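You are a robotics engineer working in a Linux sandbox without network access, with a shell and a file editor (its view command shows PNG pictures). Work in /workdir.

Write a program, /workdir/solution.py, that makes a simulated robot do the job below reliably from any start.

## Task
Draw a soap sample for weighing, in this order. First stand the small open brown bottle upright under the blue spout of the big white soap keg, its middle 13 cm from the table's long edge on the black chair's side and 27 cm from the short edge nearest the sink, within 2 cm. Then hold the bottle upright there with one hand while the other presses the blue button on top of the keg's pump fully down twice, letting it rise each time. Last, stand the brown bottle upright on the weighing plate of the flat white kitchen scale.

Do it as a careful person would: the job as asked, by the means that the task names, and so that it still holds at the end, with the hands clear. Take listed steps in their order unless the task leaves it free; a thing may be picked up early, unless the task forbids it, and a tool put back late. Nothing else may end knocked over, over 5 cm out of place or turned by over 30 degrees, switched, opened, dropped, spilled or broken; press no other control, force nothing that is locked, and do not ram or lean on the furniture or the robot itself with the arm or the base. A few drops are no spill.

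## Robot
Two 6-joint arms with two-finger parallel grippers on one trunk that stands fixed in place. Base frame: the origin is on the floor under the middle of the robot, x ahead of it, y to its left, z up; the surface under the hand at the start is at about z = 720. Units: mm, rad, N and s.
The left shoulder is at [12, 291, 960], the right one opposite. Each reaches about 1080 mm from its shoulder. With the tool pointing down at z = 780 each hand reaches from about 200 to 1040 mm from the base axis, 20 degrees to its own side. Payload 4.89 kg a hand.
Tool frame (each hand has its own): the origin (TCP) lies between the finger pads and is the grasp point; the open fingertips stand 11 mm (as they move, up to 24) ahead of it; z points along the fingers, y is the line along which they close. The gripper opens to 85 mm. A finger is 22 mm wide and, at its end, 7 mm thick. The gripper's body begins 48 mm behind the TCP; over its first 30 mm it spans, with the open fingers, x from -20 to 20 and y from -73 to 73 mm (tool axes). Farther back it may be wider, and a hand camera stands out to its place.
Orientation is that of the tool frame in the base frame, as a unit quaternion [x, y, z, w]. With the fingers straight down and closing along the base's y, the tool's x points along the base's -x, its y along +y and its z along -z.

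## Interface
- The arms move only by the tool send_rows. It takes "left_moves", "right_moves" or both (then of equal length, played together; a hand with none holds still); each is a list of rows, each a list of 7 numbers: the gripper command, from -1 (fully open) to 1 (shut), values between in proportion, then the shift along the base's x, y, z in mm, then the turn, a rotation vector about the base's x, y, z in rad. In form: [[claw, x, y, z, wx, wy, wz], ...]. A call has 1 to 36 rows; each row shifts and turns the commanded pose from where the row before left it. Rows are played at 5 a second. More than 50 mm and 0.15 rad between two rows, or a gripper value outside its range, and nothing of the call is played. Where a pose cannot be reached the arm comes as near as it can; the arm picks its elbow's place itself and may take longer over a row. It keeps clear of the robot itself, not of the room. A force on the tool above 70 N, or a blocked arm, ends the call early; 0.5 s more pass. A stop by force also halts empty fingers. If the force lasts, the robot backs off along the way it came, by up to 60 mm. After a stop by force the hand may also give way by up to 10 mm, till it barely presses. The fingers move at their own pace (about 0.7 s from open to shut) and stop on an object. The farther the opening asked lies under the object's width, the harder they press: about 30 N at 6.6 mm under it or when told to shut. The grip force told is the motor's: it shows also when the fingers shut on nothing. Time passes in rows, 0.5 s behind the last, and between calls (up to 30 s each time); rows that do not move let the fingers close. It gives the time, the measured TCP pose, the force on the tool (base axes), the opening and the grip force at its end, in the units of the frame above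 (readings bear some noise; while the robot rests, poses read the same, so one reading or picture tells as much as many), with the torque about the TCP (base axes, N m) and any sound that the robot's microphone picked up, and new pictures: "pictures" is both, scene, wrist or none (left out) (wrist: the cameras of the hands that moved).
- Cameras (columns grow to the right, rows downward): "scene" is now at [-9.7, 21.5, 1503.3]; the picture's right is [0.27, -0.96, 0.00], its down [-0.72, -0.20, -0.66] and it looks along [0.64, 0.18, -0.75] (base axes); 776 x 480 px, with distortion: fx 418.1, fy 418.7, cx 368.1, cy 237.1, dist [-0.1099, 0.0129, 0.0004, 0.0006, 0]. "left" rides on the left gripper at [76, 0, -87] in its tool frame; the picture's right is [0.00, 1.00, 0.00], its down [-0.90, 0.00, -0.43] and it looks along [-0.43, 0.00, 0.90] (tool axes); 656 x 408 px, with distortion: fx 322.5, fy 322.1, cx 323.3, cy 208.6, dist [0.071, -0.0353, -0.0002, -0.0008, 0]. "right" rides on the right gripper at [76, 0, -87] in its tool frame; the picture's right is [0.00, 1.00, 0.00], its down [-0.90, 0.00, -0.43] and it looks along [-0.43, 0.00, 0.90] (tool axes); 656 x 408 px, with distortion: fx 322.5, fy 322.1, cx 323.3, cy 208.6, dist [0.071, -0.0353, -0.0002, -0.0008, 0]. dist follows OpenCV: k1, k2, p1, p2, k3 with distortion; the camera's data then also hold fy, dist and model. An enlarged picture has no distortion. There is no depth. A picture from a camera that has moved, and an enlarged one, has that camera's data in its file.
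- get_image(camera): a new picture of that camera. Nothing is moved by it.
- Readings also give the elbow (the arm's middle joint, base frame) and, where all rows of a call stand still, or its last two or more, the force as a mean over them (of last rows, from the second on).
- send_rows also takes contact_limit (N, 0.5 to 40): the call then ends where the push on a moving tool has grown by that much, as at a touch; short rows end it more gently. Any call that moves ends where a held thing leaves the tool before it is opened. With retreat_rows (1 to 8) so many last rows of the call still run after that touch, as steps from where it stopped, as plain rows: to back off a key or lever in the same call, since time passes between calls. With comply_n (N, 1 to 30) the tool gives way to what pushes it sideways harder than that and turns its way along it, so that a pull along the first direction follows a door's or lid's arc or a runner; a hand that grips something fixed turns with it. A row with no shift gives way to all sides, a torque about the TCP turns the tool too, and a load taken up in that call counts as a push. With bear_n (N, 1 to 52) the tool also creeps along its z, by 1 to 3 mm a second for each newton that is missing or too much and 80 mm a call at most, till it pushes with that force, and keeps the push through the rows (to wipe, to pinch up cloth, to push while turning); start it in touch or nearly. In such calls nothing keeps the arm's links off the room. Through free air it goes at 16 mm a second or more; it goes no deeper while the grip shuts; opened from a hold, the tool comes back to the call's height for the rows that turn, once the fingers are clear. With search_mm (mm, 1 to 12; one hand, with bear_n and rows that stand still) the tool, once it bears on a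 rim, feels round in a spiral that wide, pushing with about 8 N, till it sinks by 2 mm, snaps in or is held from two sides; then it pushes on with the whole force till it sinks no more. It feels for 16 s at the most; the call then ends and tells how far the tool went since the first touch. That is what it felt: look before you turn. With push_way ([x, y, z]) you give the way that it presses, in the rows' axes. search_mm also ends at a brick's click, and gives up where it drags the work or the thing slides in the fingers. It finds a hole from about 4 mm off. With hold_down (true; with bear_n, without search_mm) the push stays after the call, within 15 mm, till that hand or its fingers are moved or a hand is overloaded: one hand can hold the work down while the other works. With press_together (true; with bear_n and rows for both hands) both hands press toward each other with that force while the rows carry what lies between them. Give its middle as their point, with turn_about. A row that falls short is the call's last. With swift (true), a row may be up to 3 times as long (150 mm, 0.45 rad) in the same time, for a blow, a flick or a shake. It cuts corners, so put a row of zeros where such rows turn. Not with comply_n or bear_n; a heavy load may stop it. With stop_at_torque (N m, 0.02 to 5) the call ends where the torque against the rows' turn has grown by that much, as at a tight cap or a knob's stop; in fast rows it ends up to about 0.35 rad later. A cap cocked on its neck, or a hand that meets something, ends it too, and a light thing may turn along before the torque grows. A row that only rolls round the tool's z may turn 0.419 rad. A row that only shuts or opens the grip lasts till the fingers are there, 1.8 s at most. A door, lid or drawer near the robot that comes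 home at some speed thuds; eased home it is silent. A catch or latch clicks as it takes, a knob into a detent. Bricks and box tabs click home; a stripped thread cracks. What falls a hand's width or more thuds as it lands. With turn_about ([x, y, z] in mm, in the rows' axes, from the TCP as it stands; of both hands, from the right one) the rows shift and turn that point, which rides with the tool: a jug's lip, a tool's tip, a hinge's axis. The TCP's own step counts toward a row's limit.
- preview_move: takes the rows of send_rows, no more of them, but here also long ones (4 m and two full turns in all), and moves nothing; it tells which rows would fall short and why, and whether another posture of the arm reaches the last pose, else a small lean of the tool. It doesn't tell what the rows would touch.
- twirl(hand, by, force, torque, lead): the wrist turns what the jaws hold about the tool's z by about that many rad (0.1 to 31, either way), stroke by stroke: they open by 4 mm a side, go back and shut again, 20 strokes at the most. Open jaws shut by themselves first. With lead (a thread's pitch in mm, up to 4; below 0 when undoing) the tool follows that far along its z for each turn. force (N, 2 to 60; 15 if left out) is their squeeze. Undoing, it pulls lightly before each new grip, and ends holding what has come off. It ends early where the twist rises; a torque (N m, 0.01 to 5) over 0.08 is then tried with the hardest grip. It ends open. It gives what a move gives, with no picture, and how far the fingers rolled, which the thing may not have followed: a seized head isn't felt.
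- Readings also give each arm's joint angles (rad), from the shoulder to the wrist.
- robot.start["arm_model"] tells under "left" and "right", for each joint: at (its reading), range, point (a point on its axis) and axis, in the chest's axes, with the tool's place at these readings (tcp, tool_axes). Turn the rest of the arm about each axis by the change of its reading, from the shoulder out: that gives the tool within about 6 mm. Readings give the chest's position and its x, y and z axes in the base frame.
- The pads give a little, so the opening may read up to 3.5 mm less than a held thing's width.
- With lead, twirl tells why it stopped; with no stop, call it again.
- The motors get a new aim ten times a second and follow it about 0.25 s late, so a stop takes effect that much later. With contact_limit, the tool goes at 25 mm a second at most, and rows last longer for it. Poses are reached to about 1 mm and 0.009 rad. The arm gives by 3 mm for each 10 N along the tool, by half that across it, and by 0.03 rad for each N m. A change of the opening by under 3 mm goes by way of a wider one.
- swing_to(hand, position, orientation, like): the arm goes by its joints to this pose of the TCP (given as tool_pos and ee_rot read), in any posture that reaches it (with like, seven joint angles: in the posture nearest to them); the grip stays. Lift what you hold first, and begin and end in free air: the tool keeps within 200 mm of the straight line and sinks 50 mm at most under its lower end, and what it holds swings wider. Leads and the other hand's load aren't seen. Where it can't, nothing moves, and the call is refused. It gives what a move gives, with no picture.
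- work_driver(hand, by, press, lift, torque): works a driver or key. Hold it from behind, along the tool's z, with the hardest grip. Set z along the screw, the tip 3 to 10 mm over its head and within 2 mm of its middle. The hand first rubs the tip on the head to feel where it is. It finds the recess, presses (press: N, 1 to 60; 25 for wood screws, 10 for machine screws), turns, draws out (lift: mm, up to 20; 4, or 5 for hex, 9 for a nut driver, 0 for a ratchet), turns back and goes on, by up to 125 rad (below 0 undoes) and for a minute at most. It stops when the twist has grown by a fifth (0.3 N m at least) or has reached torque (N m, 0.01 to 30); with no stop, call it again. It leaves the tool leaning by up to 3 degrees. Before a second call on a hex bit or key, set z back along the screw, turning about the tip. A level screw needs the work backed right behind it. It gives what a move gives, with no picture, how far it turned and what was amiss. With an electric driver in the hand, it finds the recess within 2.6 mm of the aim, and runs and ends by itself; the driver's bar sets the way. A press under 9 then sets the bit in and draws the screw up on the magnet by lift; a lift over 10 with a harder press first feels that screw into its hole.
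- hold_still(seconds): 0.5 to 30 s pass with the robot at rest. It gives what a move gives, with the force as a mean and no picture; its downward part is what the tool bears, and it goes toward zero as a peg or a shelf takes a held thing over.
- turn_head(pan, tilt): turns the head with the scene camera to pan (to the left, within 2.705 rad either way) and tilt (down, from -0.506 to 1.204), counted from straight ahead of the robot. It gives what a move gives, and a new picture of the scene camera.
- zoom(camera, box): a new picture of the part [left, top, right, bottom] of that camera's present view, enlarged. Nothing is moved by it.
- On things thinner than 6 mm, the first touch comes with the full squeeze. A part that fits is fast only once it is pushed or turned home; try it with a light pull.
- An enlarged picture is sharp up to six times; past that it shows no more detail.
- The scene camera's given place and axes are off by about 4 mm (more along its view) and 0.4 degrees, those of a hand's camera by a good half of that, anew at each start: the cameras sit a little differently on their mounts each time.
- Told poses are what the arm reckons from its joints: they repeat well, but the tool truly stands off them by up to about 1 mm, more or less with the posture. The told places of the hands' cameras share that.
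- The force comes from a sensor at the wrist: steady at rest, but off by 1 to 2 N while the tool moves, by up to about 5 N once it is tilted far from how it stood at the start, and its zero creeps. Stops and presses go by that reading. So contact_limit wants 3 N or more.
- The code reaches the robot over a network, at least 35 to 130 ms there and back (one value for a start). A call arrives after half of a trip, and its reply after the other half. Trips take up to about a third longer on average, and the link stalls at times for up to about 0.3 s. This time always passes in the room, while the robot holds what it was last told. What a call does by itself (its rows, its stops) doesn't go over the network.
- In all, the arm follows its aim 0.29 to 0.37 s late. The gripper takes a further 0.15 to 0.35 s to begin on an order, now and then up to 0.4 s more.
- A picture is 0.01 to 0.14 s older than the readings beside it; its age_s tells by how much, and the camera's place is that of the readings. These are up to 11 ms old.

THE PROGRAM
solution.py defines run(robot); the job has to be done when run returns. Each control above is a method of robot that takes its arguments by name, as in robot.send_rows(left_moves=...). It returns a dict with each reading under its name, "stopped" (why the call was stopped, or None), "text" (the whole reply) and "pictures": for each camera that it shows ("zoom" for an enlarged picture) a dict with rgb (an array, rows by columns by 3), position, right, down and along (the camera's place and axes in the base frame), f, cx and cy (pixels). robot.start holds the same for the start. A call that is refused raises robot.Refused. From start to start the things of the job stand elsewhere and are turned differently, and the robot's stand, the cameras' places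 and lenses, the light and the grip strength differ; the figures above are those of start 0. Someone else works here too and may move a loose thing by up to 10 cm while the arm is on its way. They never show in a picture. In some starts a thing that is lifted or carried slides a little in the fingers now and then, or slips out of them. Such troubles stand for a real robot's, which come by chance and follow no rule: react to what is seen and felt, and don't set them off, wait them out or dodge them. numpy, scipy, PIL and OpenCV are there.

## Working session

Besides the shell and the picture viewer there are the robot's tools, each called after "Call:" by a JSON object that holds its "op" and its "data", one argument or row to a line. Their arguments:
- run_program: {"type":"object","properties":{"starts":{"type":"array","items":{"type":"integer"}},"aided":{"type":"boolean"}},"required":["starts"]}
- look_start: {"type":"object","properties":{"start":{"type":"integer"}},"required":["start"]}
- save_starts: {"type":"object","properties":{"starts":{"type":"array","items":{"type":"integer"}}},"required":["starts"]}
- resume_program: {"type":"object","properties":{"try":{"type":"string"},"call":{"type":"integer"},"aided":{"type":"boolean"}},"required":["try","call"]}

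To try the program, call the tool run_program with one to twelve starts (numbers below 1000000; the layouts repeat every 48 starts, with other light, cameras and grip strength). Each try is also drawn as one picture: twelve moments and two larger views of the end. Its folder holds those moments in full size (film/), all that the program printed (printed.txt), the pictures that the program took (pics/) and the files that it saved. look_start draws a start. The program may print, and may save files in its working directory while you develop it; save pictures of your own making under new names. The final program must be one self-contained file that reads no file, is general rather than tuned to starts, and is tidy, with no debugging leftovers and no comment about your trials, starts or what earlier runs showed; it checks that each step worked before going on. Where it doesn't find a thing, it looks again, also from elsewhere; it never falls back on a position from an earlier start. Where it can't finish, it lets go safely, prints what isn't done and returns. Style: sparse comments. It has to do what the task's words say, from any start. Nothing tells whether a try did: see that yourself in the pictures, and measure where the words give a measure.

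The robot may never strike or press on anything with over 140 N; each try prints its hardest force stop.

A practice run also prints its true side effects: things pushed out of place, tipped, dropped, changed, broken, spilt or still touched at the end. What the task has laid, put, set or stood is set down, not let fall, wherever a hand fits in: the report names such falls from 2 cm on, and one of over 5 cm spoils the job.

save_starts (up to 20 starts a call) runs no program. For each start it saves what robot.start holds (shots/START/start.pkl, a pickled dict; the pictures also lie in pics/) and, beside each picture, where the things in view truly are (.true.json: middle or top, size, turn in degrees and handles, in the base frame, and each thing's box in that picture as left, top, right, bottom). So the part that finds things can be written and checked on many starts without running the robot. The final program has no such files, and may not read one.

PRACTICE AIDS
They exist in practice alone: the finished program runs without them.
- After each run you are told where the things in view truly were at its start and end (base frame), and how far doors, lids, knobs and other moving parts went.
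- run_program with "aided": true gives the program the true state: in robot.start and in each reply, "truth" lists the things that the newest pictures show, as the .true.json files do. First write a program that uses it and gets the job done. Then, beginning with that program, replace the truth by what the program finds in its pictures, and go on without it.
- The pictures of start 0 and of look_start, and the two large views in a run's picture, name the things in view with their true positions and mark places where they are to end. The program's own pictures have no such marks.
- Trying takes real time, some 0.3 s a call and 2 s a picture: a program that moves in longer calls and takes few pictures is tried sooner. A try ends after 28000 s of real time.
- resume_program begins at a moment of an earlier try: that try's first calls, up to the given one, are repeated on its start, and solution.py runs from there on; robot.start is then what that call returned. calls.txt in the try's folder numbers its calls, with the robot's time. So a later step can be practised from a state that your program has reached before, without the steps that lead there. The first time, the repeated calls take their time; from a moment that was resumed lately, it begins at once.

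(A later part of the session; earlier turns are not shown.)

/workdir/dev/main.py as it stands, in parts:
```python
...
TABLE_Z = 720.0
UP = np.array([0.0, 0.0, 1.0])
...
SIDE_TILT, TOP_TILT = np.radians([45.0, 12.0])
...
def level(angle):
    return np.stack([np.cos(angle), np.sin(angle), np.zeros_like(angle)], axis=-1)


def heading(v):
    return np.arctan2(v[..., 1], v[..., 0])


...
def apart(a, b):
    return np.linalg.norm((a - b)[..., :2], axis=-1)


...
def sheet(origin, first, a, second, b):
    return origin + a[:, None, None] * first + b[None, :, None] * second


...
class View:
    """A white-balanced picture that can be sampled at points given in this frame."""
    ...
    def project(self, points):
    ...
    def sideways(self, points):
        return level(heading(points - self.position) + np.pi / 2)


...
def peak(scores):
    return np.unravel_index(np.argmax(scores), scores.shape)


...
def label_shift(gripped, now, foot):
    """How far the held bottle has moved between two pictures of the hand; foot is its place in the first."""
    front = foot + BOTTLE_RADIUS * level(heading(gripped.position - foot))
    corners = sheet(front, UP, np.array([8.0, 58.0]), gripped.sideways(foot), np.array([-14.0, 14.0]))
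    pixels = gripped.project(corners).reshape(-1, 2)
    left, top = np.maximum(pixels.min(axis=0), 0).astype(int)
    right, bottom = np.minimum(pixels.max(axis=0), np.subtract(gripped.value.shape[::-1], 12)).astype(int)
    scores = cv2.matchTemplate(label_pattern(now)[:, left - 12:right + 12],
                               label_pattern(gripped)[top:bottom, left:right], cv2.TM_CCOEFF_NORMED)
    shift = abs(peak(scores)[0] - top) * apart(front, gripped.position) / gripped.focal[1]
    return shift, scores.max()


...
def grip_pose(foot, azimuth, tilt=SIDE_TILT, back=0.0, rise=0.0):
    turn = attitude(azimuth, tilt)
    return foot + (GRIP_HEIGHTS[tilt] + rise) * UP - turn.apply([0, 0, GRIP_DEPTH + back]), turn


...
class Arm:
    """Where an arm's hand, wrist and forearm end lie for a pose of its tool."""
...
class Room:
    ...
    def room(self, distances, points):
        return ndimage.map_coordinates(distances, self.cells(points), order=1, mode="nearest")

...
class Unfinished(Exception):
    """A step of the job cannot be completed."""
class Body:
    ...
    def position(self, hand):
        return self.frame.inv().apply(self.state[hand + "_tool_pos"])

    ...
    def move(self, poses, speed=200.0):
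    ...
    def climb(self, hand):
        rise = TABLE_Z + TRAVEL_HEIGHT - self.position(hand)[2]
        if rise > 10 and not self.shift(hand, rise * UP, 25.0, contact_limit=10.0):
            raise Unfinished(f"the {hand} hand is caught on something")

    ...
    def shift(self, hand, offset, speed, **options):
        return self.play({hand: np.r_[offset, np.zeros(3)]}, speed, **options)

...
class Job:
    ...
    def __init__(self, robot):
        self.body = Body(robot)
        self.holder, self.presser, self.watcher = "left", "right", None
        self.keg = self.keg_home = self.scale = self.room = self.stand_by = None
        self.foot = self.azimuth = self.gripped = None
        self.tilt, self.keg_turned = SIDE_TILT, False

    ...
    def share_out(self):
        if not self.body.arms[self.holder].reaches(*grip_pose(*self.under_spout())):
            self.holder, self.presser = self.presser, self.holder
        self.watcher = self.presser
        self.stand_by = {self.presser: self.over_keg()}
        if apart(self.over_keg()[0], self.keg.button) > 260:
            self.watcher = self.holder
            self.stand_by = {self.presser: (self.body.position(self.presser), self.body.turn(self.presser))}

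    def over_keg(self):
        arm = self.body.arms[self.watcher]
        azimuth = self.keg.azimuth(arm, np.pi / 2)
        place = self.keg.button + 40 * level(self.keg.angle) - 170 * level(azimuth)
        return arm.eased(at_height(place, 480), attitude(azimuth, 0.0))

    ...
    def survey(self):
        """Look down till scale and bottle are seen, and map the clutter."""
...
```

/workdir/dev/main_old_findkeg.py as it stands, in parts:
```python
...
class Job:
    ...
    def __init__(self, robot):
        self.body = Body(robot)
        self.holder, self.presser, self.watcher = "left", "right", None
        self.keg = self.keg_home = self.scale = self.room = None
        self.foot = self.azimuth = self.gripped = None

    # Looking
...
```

```bash
cd /workdir; sed -n 720,1140p dev/main.py
```

```text
            if scale:
                self.scale = scale
                foot = self.spot_bottle(pair)
            if foot is not None:
                break
        else:
            raise Unfinished("no upright brown bottle was found" if scale else "the scale was not found")
        if len(views) > 2:
            views += self.look_down()
        self.foot = foot
        self.room = Room(views + [self.body.head], self.keg, self.scale,
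                         self.body.arms[self.holder], alone=self.watcher == self.holder)
        return views

    def spot_bottle(self, views, near=None):
        finds = []
        for view in views:
            foot, fit = find_bottle(view, 0.0, near)
            if foot is None or self.scale.outside(foot) < BOTTLE_RADIUS + 25:
                raised, raised_fit = find_bottle(view, SCALE_HEIGHT, near)
                if raised is not None and self.scale.outside(raised) < -5:
                    foot, fit = raised, raised_fit
            if foot is not None:
                finds.append((fit, foot))
        return max(finds, key=lambda find: find[0])[1] if finds else None

    def scale_in_place(self):
        scale = find_scale(self.body.hand_view(self.presser))
        if scale and 25 < apart(scale.plate, self.scale.plate) < 150:
            self.scale = scale
        return self.scale is self.room.scale

    def views_around(self, hand, position, turn):
        for offset in ([0, 0, 0], [-30, -30, 0], [-20, 40, 15], [-50, 0, 0]):
            self.body.move({hand: self.body.arms[hand].eased(position + offset, turn)})
            yield self.body.hand_view(hand, mask=False)

    def refine_keg(self):
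        if self.watcher != self.holder:
            self.body.move({self.holder: self.over_table(), self.watcher: self.over_keg()})
        self.body.climb(self.watcher)
        self.body.claw[self.watcher] = OPEN
        for view in self.views_around(self.watcher, *self.over_keg()):
            keg = find_keg(view)
            if keg and apart(keg.tip, self.keg.tip) < 70:
                self.keg = keg
                return
        raise Unfinished("the keg is not seen from close by")

    def risen_button(self):
        known = at_height(self.keg.button, 0)
        azimuth = heading(known - self.body.arms[self.presser].shoulder)
        lookout = at_height(known, BUTTON_TOP + 110) - (190 if self.keg_turned else 85) * level(azimuth)
        for view in self.views_around(self.presser, lookout, attitude(azimuth, PRESS_TILTS[0])):
            seen, fit = fit_shape(view, 0.8 - view.blue, BUTTON_SHAPE, known, 24 * np.eye(2, 3))
            if fit > 0.5 and apart(seen, known) < 18:
                return (seen + known) / 2
        raise Unfinished("the pump's button is not seen standing up")

    def spout_views(self):
        body = self.body
        if self.watcher != self.holder:
            body.move({self.watcher: self.over_keg()})
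            return [body.hand_view(self.holder), body.hand_view(self.watcher, mask=False), self.spout_close_up()]
        aside = self.keg.azimuth(body.arms[self.holder], SPOUT_SIDE_LOOK)
        views = []
        for azimuth, rise in ((aside, 100.0), (aside, 60.0), (self.azimuth, 40.0), (self.azimuth, 0.0)):
            body.move({self.holder: grip_pose(self.foot, azimuth, SIDE_TILT, LOOK_BACK, rise)}, 100.0)
            views.append(body.hand_view(self.holder))
        return views

    def measure_under_spout(self):
        """The level offset of the bottle's mouth from the spout, or None unless views from two sides agree on it."""
        seen = [(view, self.sight_mouth(view), find_tip(view, self.keg.tip)) for view in self.spout_views()]
        seen = [(view, mouth, tip) for view, mouth, tip in seen if mouth is not None and tip is not None]
        for chosen in (some for count in range(len(seen), 1, -1) for some in combinations(seen, count)):
            views, mouths, tips = zip(*chosen)
            sights = unit(self.keg.tip - [view.position for view in views])
            (mouth, mouth_misses), (tip, tip_misses) = triangulate(views, mouths), triangulate(views, tips)
            if np.min(sights @ sights.T) < 0.9 and np.abs(mouth_misses - tip_misses).max() < 3:
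                self.keg = self.keg._replace(tip=tip)
                return (mouth - tip) * [1, 1, 0]
        return None

    def spout_close_up(self):
        return self.body.head_close_up(at_height(self.keg.tip, 80), 100)

    def sight_mouth(self, view):
        ways = 24.0 * np.array([view.sideways(self.foot), UP])
        foot, fit = fit_shape(view, view.value, BOTTLE_SHAPE, self.foot, ways, lowest=62.0)
        return foot + BOTTLE_HEIGHT * UP if fit > 0.5 else None

    # Handling the bottle

    def reach(self, back=0.0, rise=0.0, speed=150.0):
        """Bring the holder this far from its grip; false if it touches something on the way in."""
        pose = self.body.arms[self.holder].backed_off(self.foot, self.azimuth, self.tilt, back, rise)
        if back < LOOK_BACK:
            return self.body.creep(self.holder, pose)
        self.body.move({self.holder: pose}, speed)
        return True

    def close_in(self, back, rise=0.0):
        """Come this near and look; gives the bottle's foot if it still stands in its place."""
        if not self.reach(back, rise):
            return None
        foot = self.spot_bottle([self.body.hand_view(self.holder)], self.foot)
        return foot if foot is not None and apart(foot, self.foot) < 15 else None

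    def pick_up(self):
        failures = []
        for _ in range(8):
            failed = [azimuth for foot, azimuth in failures if apart(foot, self.foot) < 15]
            self.azimuth, self.tilt = self.room.best_grip(self.foot, failed)
            if self.room.grip_room(self.foot, self.azimuth, self.tilt) < -3:
                raise Unfinished("the hand has no room beside the bottle")
            self.body.claw[self.holder] = AJAR
            for back, rise in ((LOOK_BACK, LOOK_RISE), (LOOK_BACK, 0.0), (LAST_LOOK, 0.0)):
                seen = self.close_in(back, rise)
                if seen is None:
                    break
                self.foot = np.r_[(self.foot + seen)[:2] / 2, seen[2]]
            if seen is not None and self.grip():
                return
            failures.append((self.foot, self.azimuth))
            self.withdraw()
            self.survey()
        raise Unfinished("the bottle could not be gripped")

    def grip(self):
        if not self.reach():
            return False
        self.body.set_claw(self.holder, SHUT)
        if abs(self.body.opening(self.holder) - 2 * BOTTLE_RADIUS) > 5:
            self.let_go()
            return False
        self.gripped = self.body.hand_view(self.holder), self.foot
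        return True

    def grip_holds(self):
        view, foot = self.gripped
        shift, likeness = label_shift(view, self.body.hand_view(self.holder), foot)
        return self.body.opening(self.holder) > 2 * BOTTLE_RADIUS - 5 and shift < 3.5 and likeness > 0.6

    def held_foot(self):
        return self.body.position(self.holder) - grip_pose(np.zeros(3), self.azimuth, self.tilt)[0]

    def carry(self, legs):
        """Carry the bottle along the legs; false if it slid in the fingers or the scale was moved."""
        if all(self.carry_leg(*leg) for leg in legs):
            return True
        # The bottle is never put down astride the scale's rim.
        here = self.held_foot()
        beside = [foot for foot, _ in legs if self.scale.outside(foot) > RIM_OUTER - 5]
        if beside and RIM_INNER + 10 < self.scale.outside(here) < RIM_OUTER - 8:
            nearest = min(beside, key=lambda foot: apart(foot, here))
            self.body.shift(self.holder, (nearest - here) * [1, 1, 0], 30.0)
        return False

    def carry_leg(self, foot, azimuth):
        if self.scale.outside(foot) < 120 and not self.scale_in_place():
            return False
        self.azimuth = azimuth
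        change = self.body.lack(self.holder, *grip_pose(foot, azimuth, self.tilt))
        return self.body.play({self.holder: change}, 60.0, settle=1) and self.grip_holds()

    def set_down(self):
        """Lower the bottle till it is felt to stand."""
        ground = TABLE_Z + SCALE_HEIGHT * (self.scale.outside(self.held_foot()) < 0)
        last_touch = np.inf
        for _ in range(6):
            if self.body.opening(self.holder) < 10:
                break
            drop = max(self.held_foot()[2] - ground, 0) + 8
            touched = not self.body.shift(self.holder, -drop * UP, 8.0, contact_limit=3.5)
            height = self.held_foot()[2]
            if touched and (height < ground + 3 or last_touch - height < 1) or height < TABLE_Z - 8:
                break
            last_touch = height if touched else np.inf
        self.foot = np.r_[self.held_foot()[:2], ground]

    def let_go(self):
        self.body.release(self.holder, AJAR, 2 * BOTTLE_RADIUS)
        self.gripped = None
        self.reach(LOOK_BACK, speed=100.0)

    def withdraw(self):
        if self.body.position(self.holder)[2] < grip_pose(self.foot, self.azimuth, self.tilt, LOOK_BACK)[0][2] - 10:
            self.reach(LOOK_BACK)
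        self.reach(LOOK_BACK, LOOK_RISE)

    def bring(self, goal):
        """Stand the bottle where goal() says; after a slide it is put down and gripped anew."""
        for _ in range(25):
            self.pick_up()
            legs = self.room.route(self.foot, self.azimuth, self.tilt, *goal())
            if self.tilt == TOP_TILT:
                # Held from above, the bottle only goes as far as the first open place.
                legs = legs[:next((n for n, (foot, _) in enumerate(legs, 1) if self.room.is_open(foot)), 2)]
            arrived = self.carry(legs) and self.tilt == SIDE_TILT
            self.set_down()
            self.let_go()
            if arrived:
                return
            self.withdraw()
            if self.scale is not self.room.scale:
                self.survey()
        raise Unfinished("the bottle keeps sliding in the fingers")

    def under_spout(self):
        return at_height(self.keg.tip, 0), self.keg.azimuth(self.body.arms[self.holder], SPOUT_APPROACH)

    def on_plate(self):
        return self.scale.plate, self.room.grip_azimuth(self.scale.plate)

    # Handling the keg

    def present_keg(self):
        """Where the presser cannot reach the button, turn the keg round its spout toward that hand."""
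        if self.keg_turned or self.press_pose(self.keg.button, shortfalls=[0.0]):
            return
        aim = self.keg_home.tip
        angle = heading(aim - self.body.arms[self.presser].shoulder / 2)
        if not self.press_pose(Keg.with_spout(aim, angle).button):
            raise Unfinished("only one hand reaches the keg")
        # The standing bottle marks the spot that the spout has to stay over.
        astray, before = self.keg.tip - aim, self.measure_under_spout()
        if before is None:
            return
        self.keg_turned = True
        for tolerance in (8.0, 5.0, 5.0):
            self.move_keg(Keg.with_spout(aim, angle), tolerance)
            aim, self.azimuth = self.under_spout()
            self.body.claw[self.holder] = AJAR
            self.body.travel(self.holder, *grip_pose(self.foot, self.azimuth, SIDE_TILT, LOOK_BACK))
            after = self.measure_under_spout()
            if after is None or not 0.5 < apart(after, before + astray) / SPOT_TOLERANCE < 1.1:
                return
            aim = aim + after - before - astray
        raise Unfinished("the spout could not be kept over the asked spot")

    def return_keg(self):
        if self.keg_turned:
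            self.body.move(self.stand_by)
            self.move_keg(self.keg_home, 10.0)
            self.keg_turned = False

    def move_keg(self, goal, tolerance):
        """Slide the keg till its spout is in the goal's place, then round the spout; look, and correct."""
        for attempt in range(8):
            self.refine_keg()
            swing = goal.angle - self.keg.angle
            if abs(swing) < KEG_PLAY:
                swing = 0.0
                if apart(self.keg.tip, goal.tip) < tolerance + max(attempt - 2, 0):
                    return
            elif attempt:
                # A keg that lags has play in the fingers, which a correction must take up first.
                swing += KEG_PLAY * np.sign(swing)
            turns = np.r_[np.linspace(0, swing, int(np.ceil(abs(swing) / 0.15)) + 1), swing]
            self.slide_keg([Keg.with_spout(goal.tip, self.keg.angle + turn) for turn in turns])
        raise Unfinished("the keg could not be slid into place")

    def slide_keg(self, stations):
        """Take the keg by its collar and slide it through the stations, as far as it follows."""
        body, hand, arm = self.body, self.holder, self.body.arms[self.holder]
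        for approach in COLLAR_APPROACHES:
            poses = [collar_pose(keg, approach) for keg in (self.keg, *stations)]
            if all(arm.elbow_room(*pose) > 0 and arm.reaches(*pose) for pose in poses):
                break
        else:
            raise Unfinished("the arm has no room to slide the keg")
        body.travel(hand, *collar_pose(self.keg, approach, COLLAR_BACK))
        if body.creep(hand, poses[0]):
            body.set_claw(hand, SHUT)
            for station, pose in zip(stations, poses[1:]):
                change = body.lack(hand, *pose) * [1, 1, 0, 0, 0, 1]
                if (abs(body.opening(hand) - COLLAR_WIDTH) > 5
                        or not body.play({hand: change}, 20.0, settle=1, contact_limit=35.0)
                        or apart(body.position(hand), pose[0]) > 12):
                    break
                self.keg = station
            body.release(hand, OPEN, COLLAR_WIDTH)
        way_in = attitude(heading(body.turn(hand).apply(UP)), COLLAR_WAY_IN).apply(UP)
        body.move({hand: (body.position(hand) - COLLAR_BACK * way_in, body.turn(hand))}, 60.0)

    def press_pose(self, button, shortfalls=(0.0, 5.0, 10.0, 15.0)):
        """The steepest pose in which the presser's fingertips touch the button, or None."""
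        arm = self.body.arms[self.presser]
        azimuth = heading(button - arm.shoulder)
        for short, tilt in product(shortfalls, PRESS_TILTS):
            turn = attitude(azimuth, tilt)
            top = at_height(button, BUTTON_TOP) - short * level(azimuth) - turn.apply(PRESS_POINT)
            if arm.reaches(top + 20 * UP, turn):
                return top, turn
        return None

    def stroke(self, top, turn):
        """Press the button to its stop and let it rise; true if it went the whole way."""
        body, hand = self.body, self.presser
        body.claw[hand] = SHUT
        body.move({hand: (top + 15 * UP, turn)}, 75.0)
        # The arm gives under load, so it is sent deeper than the stroke.
        sent = body.position(hand)[2] - top[2] + PUMP_STROKE + 8
        blocked, at_stop = not body.shift(hand, -sent * UP, 20.0, settle=2, contact_limit=40.0), False
        depth = top[2] - body.position(hand)[2]
        while not (blocked or at_stop) and depth < PUMP_STROKE + 6:
            blocked = not body.shift(hand, -4 * UP, 20.0, settle=2)
            sent, before, depth = sent + 4, depth, top[2] - body.position(hand)[2]
            at_stop = depth - before < 0.6
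        body.shift(hand, ((depth + 15 if blocked else sent) + 5) * UP, 40.0, settle=3)
        body.claw[hand] = OPEN
        return (at_stop or blocked) and abs(depth - PUMP_STROKE) < 6

    # The steps

    def stand_under_spout(self):
        self.look_around()
        self.share_out()
        self.refine_keg()
        self.keg_home = self.keg
        edges = edge_distances(self.survey(), self.keg.tip)
        if np.abs(edges - SPOT_FROM_EDGES).max() > SPOT_TOLERANCE:
            print(f"The spout seems off the asked spot: {edges[0]:.0f} and {edges[1]:.0f} mm from the edges.")
        self.bring(self.under_spout)
        self.hold_under_spout()

    def hold_under_spout(self):
        for attempt in range(5):
            if attempt:
                self.withdraw()
                self.return_keg()
                self.refine_keg()
                self.survey()
                self.bring(self.under_spout)
            self.present_keg()
            if self.centre_and_hold():
                return
        raise Unfinished("the bottle's mouth could not be centred under the spout")

    def centre_and_hold(self):
        for tolerance in (1.5, 2.0, 2.0, 2.5, 3.0):
            offset = self.measure_under_spout()
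            if offset is None or np.linalg.norm(offset) > 30:
                return False
            mouth = self.sight_mouth(self.spout_close_up())
            if self.close_in(LAST_LOOK) is None or not self.grip():
                return False
            if np.linalg.norm(offset) < tolerance:
                held = self.sight_mouth(self.spout_close_up())
                if mouth is None or held is not None and np.linalg.norm(held - mouth) < tolerance + 0.5:
                    return True
            else:
                lifted = self.held_foot() + 5 * UP
                self.carry([(lifted, self.azimuth), (lifted - offset, self.azimuth)])
                self.set_down()
            self.let_go()
        return False

    def pump_twice(self):
        strokes = 0
        for _ in range(4):
            if not self.grip_holds():
                self.body.move(self.stand_by)
                self.let_go()
                self.hold_under_spout()
            pose = self.press_pose(self.risen_button())
            if not pose:
                raise Unfinished("the button is out of the free hand's reach")
            strokes += self.stroke(*pose)
            if strokes == 2:
                self.risen_button()
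                self.body.move(self.stand_by)
                return
        raise Unfinished("the button does not go fully down")

    def stand_on_scale(self):
        self.let_go()
        for attempt in range(4):
            if attempt:
                self.bring(self.on_plate)
            self.withdraw()
            self.return_keg()
            self.survey()
            if self.foot[2] > TABLE_Z and apart(self.foot, self.scale.plate) < 35:
                return
        raise Unfinished("the bottle is not seen standing on the plate")

    def give_up(self):
        body = self.body
        if self.gripped:
            self.set_down()
            self.let_go()
        for hand in (self.holder, self.presser):
            way = body.turn(hand).apply(-UP)
            body.shift(hand, max(TABLE_Z + 140 - body.position(hand)[2], 0) * way / way[2], 80.0)
            body.climb(hand)
        self.return_keg()


def run(robot):
    job = Job(robot)
    steps = [("stand the bottle under the spout", job.stand_under_spout),
             ("press the pump twice", job.pump_twice),
             ("stand the bottle on the scale", job.stand_on_scale)]
    try:
        while steps:
            steps[0][1]()
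            steps.pop(0)
        print("The sample is drawn and stands on the scale.")
    except (Unfinished, robot.Refused) as trouble:
        print(f"Not done: {'; '.join(name for name, _ in steps)} ({trouble}).")
        try:
            job.give_up()
        except (Unfinished, robot.Refused) as trouble:
            print(f"Not done either: clearing up ({trouble}).")
```

```bash
cd /workdir; cat dev/trace.py; cat dev/brief.sh; cat dev/test_room.py; cat dev/load.py; ls runs | tail -20
```

```text
# ---- tracing (development only)
def _trace():
    import functools
    log = open("trace.txt", "w", buffering=1)
    np.set_printoptions(precision=1, suppress=True, linewidth=250)
    depth = [0]; B = {}
    def short(x):
        if isinstance(x, View): return "V" + str(x.position.round().astype(int))
        if isinstance(x, (float, np.floating)): return f"{x:.2f}"
        if isinstance(x, (list, tuple)): return "(" + ",".join(short(i) for i in x) + ")"
        if isinstance(x, (np.ndarray, bool, np.bool_, str, int)) or x is None: return str(x)
        if isinstance(x, Rotation): return "R%.0f/%.0f" % (np.degrees(heading(x.apply(UP))), np.degrees(np.arccos(-x.apply(UP)[2])))
        return "."
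    def wrap(owner, name):
        f = owner[name] if isinstance(owner, dict) else getattr(owner, name)
        @functools.wraps(f)
        def g(*a, **k):
            if a and isinstance(a[0], Job): B["b"] = a[0].body
            depth[0] += 1
            try: r = f(*a, **k)
            finally: depth[0] -= 1
            st = B["b"].state if B else {}
            extra = ""
            if name == "play": extra = "".join(f" {h[0].upper()}{a[0].position(h)} w{st[h + '_gripper_width']} g{st[h + '_grip_force']} F{st[h + '_ft_force']}" for h in a[1]) + f" {(st['stopped'] or '')[:90]}"
            if name in ("survey", "refine_keg", "set_down", "look_around", "carry_keg"): extra = f" keg{short(a[0].keg)} scale{short(a[0].scale)} foot{short(a[0].foot)}"
            if name == "look_around": extra += f" frame {np.degrees(a[0].body.frame.as_rotvec()[2]):.2f}"
            log.write(f"{st.get('t')} {' ' * depth[0]}{name} -> {short(r)}{extra}\n")
            return r
        owner.__setitem__(name, g) if isinstance(owner, dict) else setattr(owner, name, g)
    for n in ("find_keg", "find_tip", "find_bottle", "find_scale", "label_shift", "edge_distances"): wrap(globals(), n)
    for n, f in list(vars(Job).items()):
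        if callable(f) and n not in ("__init__", "held_foot", "reach", "over_keg", "over_table", "spout_close_up", "views_around", "under_spout", "on_plate"): wrap(Job, n)
    for n in ("grip_azimuth", "route"): wrap(Room, n)
    wrap(Body, "play")
_run = run
def run(robot):
    _trace()
    _run(robot)
#!/bin/bash
for d in "$@"; do echo -n "== ${d#runs/}: offsets "; grep measure_under $d/trace.txt | sed -E 's/.*-> //; s/ +/ /g; s/ -?0\. ?\]/]/' | tr '\n' ' '
echo -n " edges $(grep edge_dist $d/trace.txt | sed -E 's/.*-> //') strokes $(grep 'stroke ->' $d/trace.txt | sed -E 's/.*-> (.).*/\1/' | tr -d '\n')"
echo " like $(grep label_shift $d/trace.txt | sed -E 's/.*\((.*),(.*)\)/\2:\1/' | sort -n | head -2 | tr '\n' ' ')"
grep -E "close_in -> None|grip -> False|grip_holds -> False|centre_and_hold -> False|scale_in_place -> False|find_keg -> None|find_tip -> None|sight_mouth -> None" $d/trace.txt | sed -E 's/ +/ /g' | cut -c1-100 | tr '\n' ';' | sed 's/^/     /; s/$/\n/'; done
import glob,os,sys,pickle
sys.path.insert(0,'/workdir/dev')
from load import *
from multiprocessing import Pool
st=pickle.load(open('/workdir/shots/22/start.pkl','rb'))
def one(d):
    n=int(d.split('start')[1]); deg={22:-45,29:45,39:-45}.get(n%48,0)
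    ps=[p for p in sorted(glob.glob(d+'/pics/*.png')) if '/000' not in p]
    hs=[view(p,True,deg) for p in ps if 'left' in p or 'right' in p and int(p.split('/')[-1][:3])<20][:3] if 0 else [view(p,i>0,deg) for i,p in enumerate([p for p in ps if 'left' in p or 'right' in p][:3])]
    head=view([p for p in ps if 'scene' in p][-1],False,deg)
    keg=M.find_keg(hs[0]); scale=M.find_scale(hs[2]) or M.find_scale(hs[1])
    if not keg or not scale: return f'{n} no keg/scale'
    foot=max((M.find_bottle(v) for v in hs[1:]),key=lambda r:r[1])[0]
    arm=M.Arm(st['arm_model']['right' if deg<0 else 'left'],st['chest position'],M.Rotation.from_rotvec(np.radians(deg)*M.UP))
    room=M.Room(hs[1:]+[head],keg,scale,arm,deg!=0)
    o=[(np.degrees(a),room.grip_room(foot,a,t)) for t in (M.SIDE_TILT,M.TOP_TILT) for a in [room.grip_azimuth(foot,t)]]
    F=M.at_height(keg.tip,0)
    return f'L{n%48} {(foot-keg.tip)[:2].round()} side {o[0][0]:.0f}/{o[0][1]:.0f} top {o[1][0]:.0f}/{o[1][1]:.0f} atF {room.grip_room(F,*room.best_grip(F,())):.0f}' if o[0][1]<24 else f'L{n%48} ok'
ds={}
for d in sorted(glob.glob('runs/0*_start*')):
    if int(d[5:8]) in (8,9,10,13,16,31,34,35): ds[int(d.split('start')[1])%48]=d
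with Pool(6) as p: r=p.map(one,[ds[k] for k in sorted(ds)])
print(' '.join(x[:-3] for x in r if x.endswith('ok'))); print('\n'.join(x for x in r if not x.endswith('ok')))
import json, sys, numpy as np
from PIL import Image
sys.path.insert(0,'/workdir/dev')
import main as M
np.set_printoptions(precision=1, suppress=True, linewidth=200)
def pic(path):
    d=json.load(open(path[:-4]+'.json')); d['rgb']=np.array(Image.open(path).convert('RGB')); return d
def view(path,mask=False,deg=0.0): return M.View(pic(path),M.Rotation.from_rotvec(np.radians(deg)*M.UP),mask)
import cv2
def overlay(path,v,foot,heights=(0,100),k=3,half=(70,120)):
    im=np.array(Image.open(path).convert('RGB')); im=cv2.resize(im,None,fx=k,fy=k,interpolation=cv2.INTER_CUBIC)
    pts,_=M.outline(v,M.BOTTLE_SHAPE,foot,heights[0]); px=(v.project(pts)+0.5)*k-0.5
    for p in px: cv2.circle(im,(int(round(p[0])),int(round(p[1]))),2,(0,255,0),-1)
    c=px.mean(axis=0).astype(int); im=np.pad(im,((half[1]*k,)*2,(half[0]*k,)*2,(0,0)))
    return im[c[1]:c[1]+2*half[1]*k,c[0]:c[0]+2*half[0]*k]
034_start1024
034_start1025
034_start1027
034_start1028
034_start1029
034_start1030
034_start1037
035_start38
035_start39
035_start40
035_start41
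035_start42
035_start43
035_start44
035_start45
035_start46
035_start47
036_start39
037_start39
038_start39
```

```bash
cd /workdir; cp dev/main_v4.py solution.py
python3 - <<'E'
s=open('dev/main.py').read()
old='''    pixels = gripped.project(corners).reshape(-1, 2)
    left, top = np.maximum(pixels.min(axis=0), 0).astype(int)
'''
new='''    pixels = gripped.project(corners).reshape(-1, 2)
    left, top = np.maximum(pixels.min(axis=0), 0).astype(int)
'''
old2='''    shift = abs(peak(scores)[0] - top) * apart(front, gripped.position) / gripped.focal[1]
    return shift, scores.max()
'''
new2='''    return abs(peak(scores)[0] - top) * np.ptp(corners[..., 2]) / np.ptp(pixels[:, 1]), scores.max()
'''
assert old2 in s
s=s.replace(old2,new2)
open('dev/main.py','w').write(s)
s=open('dev/test_room.py').read()
s=s.replace("    arm=M.Arm(","    if foot is None: return f'L{n%48} no bottle in first views'\n    arm=M.Arm(")
open('dev/test_room.py','w').write(s)
E
python3 - <<'E'
import sys; sys.path.insert(0,'dev')
from load import *
# compare old/new scale for both grips
for tilt in (M.SIDE_TILT,M.TOP_TILT):
    foot=np.array([600,200,720.])
    tcp,turn=M.grip_pose(foot,0.0,tilt)
    pic_=dict(position=tcp+turn.apply([76,0,-87]),right=turn.apply([0,1,0]),down=turn.apply([-.9026,0,-.4305]),along=turn.apply([-.4305,0,.9026]),f=322.5,cx=323.3,cy=208.6,dist=[0.071,-0.0353,0,0,0],rgb=np.full((408,656,3),128))
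    g=M.View(pic_,M.Rotation.identity())
    front = foot + 20 * M.level(M.heading(g.position - foot))
    corners = M.sheet(front, M.UP, np.array([8.0, 58.0]), g.sideways(foot), np.array([-14.0, 14.0]))
    px=g.project(corners).reshape(-1,2)
    print(g.position-foot, px, M.apart(front,g.position)/322.5, 50/np.ptp(px[:,1]))
E
python3 dev/test_room.py
```

```text
[-116.7    0.    54.2] [[280.8 174.4]
 [365.8 174.4]
 [272.5 338.8]
 [374.1 338.8]] 0.29976005859156707 0.3041092668047437
[-92.8   0.  133.3] [[291.8 167.1]
 [354.8 167.1]
 [279.8 245.8]
 [366.8 245.8]] 0.22587087794899155 0.6352515976788148
L1 L2 L3 L4 L5 L7 L9 L10 L11 L12 L13 L14 L15 L16 L18 L20 L22 L23 L24 L25 L26 L27 L28 L29 L30 L32 L34 L35 L36 L37 L40 L41 L42 L44 L46 L47
L0 [-38.  70.] side -53/21 top -45/27 atF 21
L6 [-371.  142.] side -53/18 top -53/32 atF 20
L8 [-225.   88.] side -45/24 top -45/52 atF 22
L17 no bottle in first views
L19 no bottle in first views
L21 [-162.   80.] side -45/24 top -45/53 atF 21
L31 [-41.  52.] side -45/24 top -38/24 atF 20
L33 [-119.   78.] side -53/19 top -45/23 atF 20
L38 [-158. -180.] side -90/-10 top -15/10 atF 20
L39 [39. 66.] side -7/15 top -98/10 atF 21
L43 [-172.   98.] side -45/24 top -45/43 atF 21
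L45 [-73.  84.] side -68/17 top -45/18 atF 20
```

```bash
cd /workdir; cat dev/main.py dev/trace.py > solution.py
```

```text
(no output)
```

Call:
{"op": "run_program", "data": {
  "starts": [38,39,86,87,134,135]
}}

```text
start 38: the program ran to its end; ended at 24 s after 14 calls; force stops 0; side effects: none; picture: runs/039_start38/film.png
truly, at the start (base frame, mm): brown bottle middle [714.0, -189.0, 770.0], turned -9.0 degrees; filling spot top [870.0, -10.0, 720.0], turned -180.0 degrees; soap pump middle [870.0, -160.0, 1040.0], slid to -0.0 (shut 0.0, open 40.0); kitchen scale pan top [673.0, 240.0, 738.0], turned -90.0 degrees
truly, at the end (base frame, mm): brown bottle middle [714.0, -189.0, 770.0], turned -9.0 degrees; filling spot top [870.0, -10.0, 720.0], turned -180.0 degrees; soap pump middle [870.0, -160.0, 1040.0], slid to -0.0 (shut 0.0, open 40.0); kitchen scale pan top [673.0, 240.0, 738.0], turned -90.0 degrees; bottle cap middle [580.0, -130.0, 817.0], turned -180.0 degrees; bottle cap middle [655.0, -200.0, 817.0], turned -180.0 degrees; bottle cap middle [580.0, -210.0, 817.0], turned -180.0 degrees; small soap bottle middle [580.0, -130.0, 772.0], turned -180.0 degrees; small soap bottle middle [655.0, -200.0, 772.0], turned -180.0 degrees; soap keg middle [870.0, -127.0, 855.0], turned -180.0 degrees; small soap bottle middle [580.0, -210.0, 772.0], turned -180.0 degrees; brown bottle cap middle [450.0, -50.0, 728.0], turned -180.0 degrees; kitchen scale tare button middle [569.0, 185.0, 739.0], slid to -0.0 (shut 0.0, open 2.0); sponge middle [825.0, 160.0, 736.0]
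truly, parts that move: soap pump slides from 0 (shut) to 40 (open) mm: -0 at the start, -0 to -0 on the way, -0 at the end; kitchen scale tare button slides from 0 (shut) to 2 (open) mm: -0 at the start, -0 to -0 on the way, -0 at the end
Not done: stand the bottle under the spout; press the pump twice; stand the bottle on the scale (a pose is out of reach).
Not done either: clearing up (the left hand is caught on something).

start 39: the program ran to its end; ended at 382 s after 204 calls; force stops 0; side effects: none; picture: runs/039_start39/film.png
truly, at the start (base frame, mm): brown bottle middle [680.0, -532.0, 770.0], turned -88.0 degrees; filling spot top [608.0, -552.0, 720.0], turned 135.0 degrees; soap pump middle [502.0, -658.0, 1040.0], slid to -0.0 (shut 0.0, open 40.0); kitchen scale pan top [646.0, -235.0, 738.0], turned -135.0 degrees; soap keg middle [526.0, -634.0, 855.0], turned 135.0 degrees; bottle cap middle [322.0, -534.0, 817.0], turned 135.0 degrees
truly, at the end (base frame, mm): brown bottle middle [646.0, -233.0, 788.0], turned -32.0 degrees; filling spot top [608.0, -552.0, 720.0], turned 135.0 degrees; soap pump middle [502.0, -656.0, 1040.0], slid to -0.0 (shut 0.0, open 40.0); kitchen scale pan top [646.0, -235.0, 738.0], turned -135.0 degrees; kitchen scale tare button middle [533.0, -201.0, 739.0], slid to -0.0 (shut 0.0, open 2.0); kitchen scale middle [633.0, -223.0, 729.0], turned -135.0 degrees; small bottle middle [688.0, -37.0, 772.0], turned 15.0 degrees; small bottle middle [746.0, -91.0, 772.0], turned 55.0 degrees
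truly, parts that move: soap pump slides from 0 (shut) to 40 (open) mm: -0 at the start, -0 to 40 on the way, -0 at the end; kitchen scale tare button slides from 0 (shut) to 2 (open) mm: -0 at the start, -0 to -0 on the way, -0 at the end
The sample is drawn and stands on the scale.

start 86: the program ran to its end; ended at 23 s after 14 calls; force stops 0; side effects: none; picture: runs/039_start86/film.png
truly, at the start (base frame, mm): brown bottle middle [714.0, -189.0, 770.0], turned -9.0 degrees; filling spot top [870.0, -10.0, 720.0], turned 180.0 degrees; soap pump middle [870.0, -160.0, 1040.0], slid to -0.0 (shut 0.0, open 40.0); kitchen scale pan top [673.0, 240.0, 738.0], turned -90.0 degrees
truly, at the end (base frame, mm): brown bottle middle [714.0, -189.0, 770.0], turned -9.0 degrees; filling spot top [870.0, -10.0, 720.0], turned 180.0 degrees; soap pump middle [870.0, -160.0, 1040.0], slid to -0.0 (shut 0.0, open 40.0); kitchen scale pan top [673.0, 240.0, 738.0], turned -90.0 degrees; bottle cap middle [580.0, -130.0, 817.0], turned 180.0 degrees; bottle cap middle [655.0, -200.0, 817.0], turned 180.0 degrees; bottle cap middle [580.0, -210.0, 817.0], turned 180.0 degrees; small soap bottle middle [580.0, -130.0, 772.0], turned 180.0 degrees; small soap bottle middle [655.0, -200.0, 772.0], turned 180.0 degrees; soap keg middle [870.0, -127.0, 855.0], turned 180.0 degrees; small soap bottle middle [580.0, -210.0, 772.0], turned 180.0 degrees; brown bottle cap middle [450.0, -50.0, 728.0], turned 180.0 degrees; kitchen scale tare button middle [569.0, 185.0, 739.0], slid to -0.0 (shut 0.0, open 2.0); sponge middle [825.0, 160.0, 736.0]
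truly, parts that move: soap pump slides from 0 (shut) to 40 (open) mm: -0 at the start, -0 to -0 on the way, -0 at the end; kitchen scale tare button slides from 0 (shut) to 2 (open) mm: -0 at the start, -0 to -0 on the way, -0 at the end
Not done: stand the bottle under the spout; press the pump twice; stand the bottle on the scale (a pose is out of reach).
Not done either: clearing up (the left hand is caught on something).

start 87: the program ran to its end; ended at 541 s after 296 calls; force stops 0; side effects: none; picture: runs/039_start87/film.png
truly, at the start (base frame, mm): brown bottle middle [680.0, -532.0, 770.0], turned -88.0 degrees; filling spot top [608.0, -552.0, 720.0], turned 135.0 degrees; soap pump middle [502.0, -658.0, 1040.0], slid to -0.0 (shut 0.0, open 40.0); kitchen scale pan top [646.0, -235.0, 738.0], turned -135.0 degrees
truly, at the end (base frame, mm): brown bottle middle [643.0, -241.0, 788.0], turned -44.0 degrees; filling spot top [608.0, -552.0, 720.0], turned 135.0 degrees; soap pump middle [509.0, -664.0, 1040.0], slid to -0.0 (shut 0.0, open 40.0); kitchen scale pan top [646.0, -235.0, 738.0], turned -135.0 degrees; kitchen scale tare button middle [533.0, -201.0, 739.0], slid to -0.0 (shut 0.0, open 2.0); kitchen scale middle [633.0, -223.0, 729.0], turned -135.0 degrees; small bottle middle [688.0, -37.0, 772.0], turned 15.0 degrees; small bottle middle [746.0, -91.0, 772.0], turned 55.0 degrees
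truly, parts that move: soap pump slides from 0 (shut) to 40 (open) mm: -0 at the start, -0 to 40 on the way, -0 at the end; kitchen scale tare button slides from 0 (shut) to 2 (open) mm: -0 at the start, -0 to -0 on the way, -0 at the end
The sample is drawn and stands on the scale.

start 134: the program ran to its end; ended at 22 s after 14 calls; force stops 0; side effects: none; picture: runs/039_start134/film.png
truly, at the start (base frame, mm): brown bottle middle [714.0, -189.0, 770.0], turned -9.0 degrees; filling spot top [870.0, -10.0, 720.0], turned -180.0 degrees; soap pump middle [870.0, -160.0, 1040.0], slid to -0.0 (shut 0.0, open 40.0); kitchen scale pan top [673.0, 240.0, 738.0], turned -90.0 degrees
truly, at the end (base frame, mm): brown bottle middle [714.0, -189.0, 770.0], turned -9.0 degrees; filling spot top [870.0, -10.0, 720.0], turned -180.0 degrees; soap pump middle [870.0, -160.0, 1040.0], slid to -0.0 (shut 0.0, open 40.0); kitchen scale pan top [673.0, 240.0, 738.0], turned -90.0 degrees; bottle cap middle [580.0, -130.0, 817.0], turned -180.0 degrees; bottle cap middle [655.0, -200.0, 817.0], turned -180.0 degrees; bottle cap middle [580.0, -210.0, 817.0], turned -180.0 degrees; small soap bottle middle [580.0, -130.0, 772.0], turned -180.0 degrees; small soap bottle middle [655.0, -200.0, 772.0], turned -180.0 degrees; soap keg middle [870.0, -127.0, 855.0], turned -180.0 degrees; small soap bottle middle [580.0, -210.0, 772.0], turned -180.0 degrees; brown bottle cap middle [450.0, -50.0, 728.0], turned -180.0 degrees; kitchen scale tare button middle [569.0, 185.0, 739.0], slid to -0.0 (shut 0.0, open 2.0); sponge middle [825.0, 160.0, 736.0]
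truly, parts that move: soap pump slides from 0 (shut) to 40 (open) mm: -0 at the start, -0 to -0 on the way, -0 at the end; kitchen scale tare button slides from 0 (shut) to 2 (open) mm: -0 at the start, -0 to -0 on the way, -0 at the end
Not done: stand the bottle under the spout; press the pump twice; stand the bottle on the scale (a pose is out of reach).
Not done either: clearing up (the left hand is caught on something).

start 135: the program ran to its end; ended at 405 s after 219 calls; force stops 0; side effects: none; picture: runs/039_start135/film.png
truly, at the start (base frame, mm): brown bottle middle [680.0, -532.0, 770.0], turned -88.0 degrees; filling spot top [608.0, -552.0, 720.0], turned 135.0 degrees; soap pump middle [502.0, -658.0, 1040.0], slid to -0.0 (shut 0.0, open 40.0); kitchen scale pan top [646.0, -235.0, 738.0], turned -135.0 degrees; bottle cap middle [318.0, -431.0, 817.0], turned 135.0 degrees
truly, at the end (base frame, mm): brown bottle middle [646.0, -234.0, 788.0], turned -34.0 degrees; filling spot top [608.0, -552.0, 720.0], turned 135.0 degrees; soap pump middle [502.0, -660.0, 1040.0], slid to -0.0 (shut 0.0, open 40.0); kitchen scale pan top [646.0, -235.0, 738.0], turned -135.0 degrees; kitchen scale tare button middle [533.0, -201.0, 739.0], slid to -0.0 (shut 0.0, open 2.0); kitchen scale middle [633.0, -223.0, 729.0], turned -135.0 degrees; small bottle middle [688.0, -37.0, 772.0], turned 15.0 degrees; small bottle middle [746.0, -91.0, 772.0], turned 55.0 degrees
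truly, parts that move: soap pump slides from 0 (shut) to 40 (open) mm: -0 at the start, -0 to 40 on the way, -0 at the end; kitchen scale tare button slides from 0 (shut) to 2 (open) mm: -0 at the start, -0 to -0 on the way, -0 at the end
The sample is drawn and stands on the scale.
```

```bash
cd /workdir; cut -c1-260 runs/039_start38/trace.txt | tail -22; cat runs/039_start38/calls.txt | cut -c1-400 | tail -7
```

```text
5.0   find_scale -> ([652.5 245.  738. ],0.02)
5.0  look_around -> None keg([ 871.4 -152.1 1046. ],[869.4  -2.1 855. ]) scale([652.5 245.  738. ],0.02) footNone frame -0.75
5.0  share_out -> None
8.8   play -> True L[ 581.   194.5 1139.5] w85.3 g0.0 F[-0.5, -0.1, 0.2] R[ 701.1 -114.1 1200.1] w85.3 g0.1 F[-0.1, -0.2, 0.0] 
10.0   play -> True R[ 701.2 -114.4 1200.1] w85.3 g0.1 F[0.1, 0.1, -0.2] 
10.0   find_keg -> ([ 870.4 -151.2 1046. ],[868.4  -1.2 855. ])
10.0  refine_keg -> None keg([ 870.4 -151.2 1046. ],[868.4  -1.2 855. ]) scale([652.5 245.  738. ],0.02) footNone
11.5    play -> True R[ 699.9 -113.5 1199.9] w85.3 g0.1 F[-0.2, 0.0, 0.0] L[ 580.9  195.7 1140.7] w85.3 g0.2 F[-0.1, -0.3, -0.2] 
12.8    play -> True R[ 699.8 -113.5 1199.7] w85.3 g0.1 F[-0.1, -0.1, 0.2] L[ 580.9  195.6 1139.6] w85.3 g0.0 F[-0.1, 0.0, 0.1] 
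12.8   look_down -> (V[ 625 -114 1288],V[ 504  196 1226])
12.8   find_scale -> ([652.5 247.5 738. ],0.02)
12.8    find_bottle -> ([ 714.5 -182.8  720. ],1.00)
12.8    find_bottle -> ([ 716.2 -181.4  720. ],1.00)
12.8   spot_bottle -> [ 714.5 -182.8  720. ]
12.8  survey -> (V[ 625 -114 1288],V[ 504  196 1226]) keg([ 870.4 -151.2 1046. ],[868.4  -1.2 855. ]) scale([652.5 247.5 738. ],0.02) foot[ 714.5 -182.8  720. ]
12.8  edge_distances -> [130. 268.]
12.8    grip_azimuth -> -1.44
12.8    grip_azimuth -> -0.26
18.4     play -> True L[ 655.8  -66.  1034.9] w74.3 g0.0 F[0.4, 0.3, 0.1] 
20.4     play -> True L[ 655.8  -65.9 1034.9] w74.3 g0.1 F[0.0, 0.3, 0.6] 
21.4  play -> True L[ 655.8  -65.9 1034.9] w74.3 g0.1 F[0.1, 0.3, 0.6] 
24.1  play -> False L[ 655.9  -66.1 1069.4] w74.3 g0.0 F[-0.3, 0.4, -1.8] stopped in row 10 (left hand): the force on the tool changed by as much as was asked (hand
8 11.6 s get_image
9 12.8 s send_rows
10 12.9 s get_image
11 18.4 s send_rows
12 20.4 s send_rows
13 21.4 s send_rows
14 24.1 s send_rows
```

View /workdir/runs/039_start38/film.png

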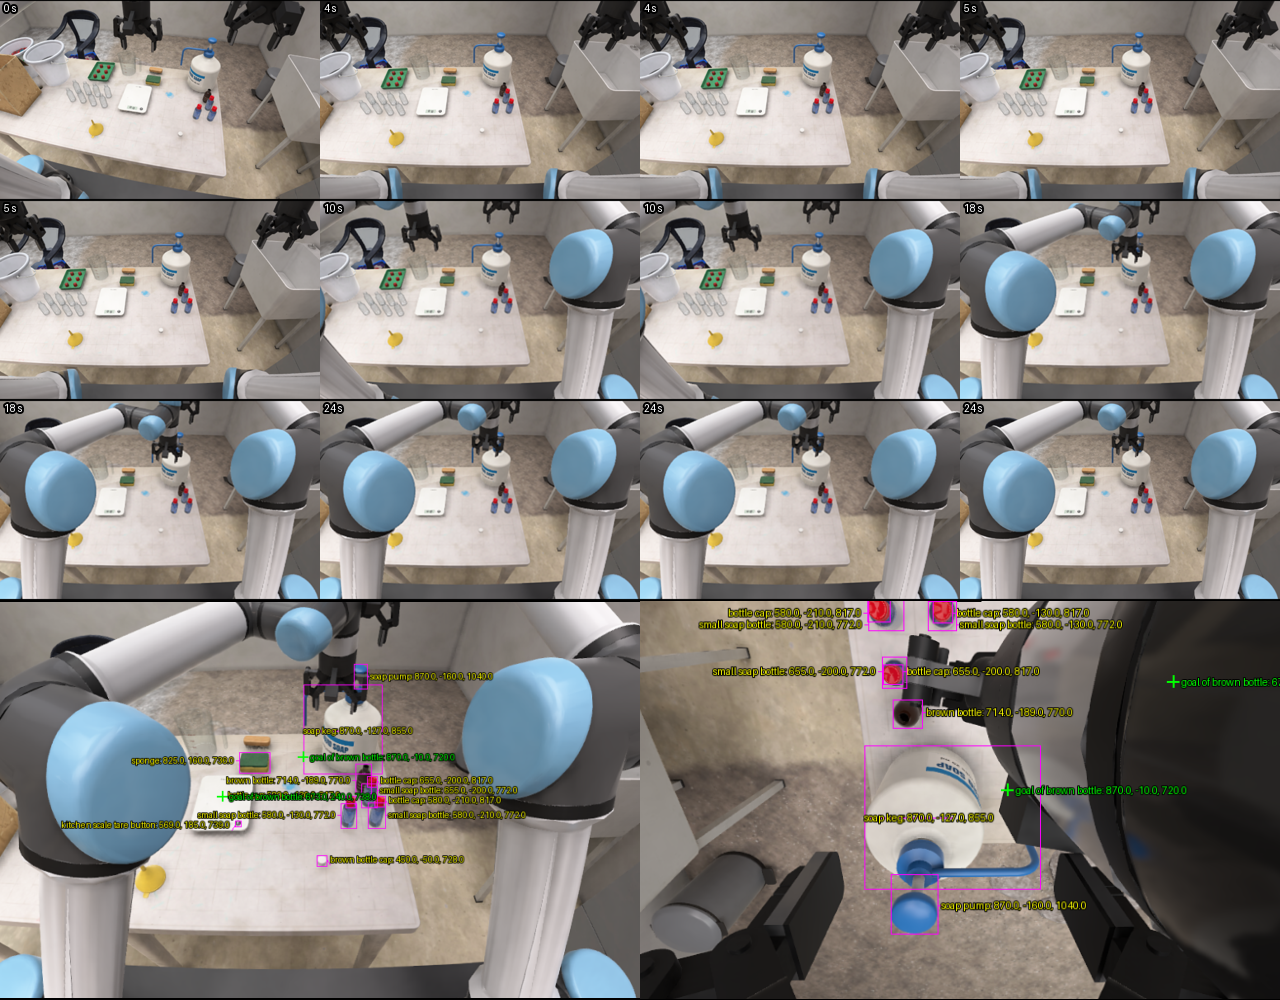

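```bash
cd /workdir; python3 - <<'E'
s=open('dev/main.py').read()
def rep(a,b):
    global s
    assert s.count(a)==1,(a,s.count(a))
    s=s.replace(a,b)
rep('''self.keg = self.keg_home = self.scale = self.room = self.stand_by = None
        self.foot = self.azimuth = self.gripped = None
''','''self.keg = self.keg_home = self.scale = self.room = None
        self.foot = self.azimuth = self.gripped = self.parked = self.stand_by = None
''')
rep('''        self.stand_by = {self.presser: self.over_keg()}
        if apart(self.over_keg()[0], self.keg.button) > 260:
            self.watcher = self.holder
            self.stand_by = {self.presser: (self.body.position(self.presser), self.body.turn(self.presser))}
''','''        self.parked = {self.presser: (self.body.position(self.presser), self.body.turn(self.presser))}
        self.stand_by = {self.presser: self.over_keg()}
        if apart(self.over_keg()[0], self.keg.button) > 260:
            self.watcher, self.stand_by = self.holder, self.parked
''')
rep('''                raise Unfinished("the hand has no room beside the bottle")
''','''                raise Unfinished("the hand has no room beside the bottle")
            if self.tilt == TOP_TILT:
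                self.body.move(self.parked)
''')
rep('''            if self.scale is not self.room.scale:
                self.survey()
''','''            if self.tilt == TOP_TILT or self.scale is not self.room.scale:
                self.survey()
''')
rep('''        for hand in (self.holder, self.presser):
            way = body.turn(hand).apply(-UP)
            body.shift(hand, max(TABLE_Z + 140 - body.position(hand)[2], 0) * way / way[2], 80.0)
            body.climb(hand)
''','''        for hand in (self.presser, self.holder):
            way = body.turn(hand).apply(-UP)
            body.shift(hand, max(TABLE_Z + 140 - body.position(hand)[2], 0) * way / way[2], 80.0)
            body.climb(hand)
            if self.parked:
                body.move(self.parked)
''')
open('dev/main.py','w').write(s)
E
cat dev/main.py dev/trace.py > solution.py; bash dev/brief.sh runs/039_start{39,87,135}; for n in 39 87 135; do grep -E " g[0-9][0-9]\." runs/039_start$n/trace.txt | head -1 | cut -c1-200; done
```

```text
== 039_start39: offsets [-2. 0.8] [-0.5 0.5] [-0.3 0.2]  edges [126. 268.] strokes TT like 0.94:0.00 0.94:0.00 
     4.8 find_keg -> None;185.6 sight_mouth -> None;196.1 sight_mouth -> None;
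== 039_start87: offsets [ 0.2 -1.6] [-1.8 -2.5] [-1.8 -2.6] [ 1.4 2.] [ 0.6 -0.1]  edges [128. 268.] strokes TT like 0.82:0.00 0.83:0.00 
     4.6 find_keg -> None;239.8 sight_mouth -> None;266.3 sight_mouth -> None;292.9 sight_mouth -> None;303.4 sight_mouth -> None;
== 039_start135: offsets [-0.4 -0.8] [ 0.4 -11.1] [-0.1 -1.4] [-0.1 -1.4]  edges [128. 268.] strokes TT like 0.95:0.00 0.96:0.00 
     4.7 find_keg -> None;211.3 sight_mouth -> None;222.2 sight_mouth -> None;
34.2     play -> True R[855.6 112.  766.1] w39.6 g33.2 F[-0.3, 0.6, -0.1] 
32.9     play -> True R[857.8 106.7 766.7] w39.7 g24.1 F[-1.3, -0.9, -1.5] 
33.0     play -> True R[856.1  86.9 767. ] w39.6 g40.7 F[-1.7, -0.8, 0.0] 
```

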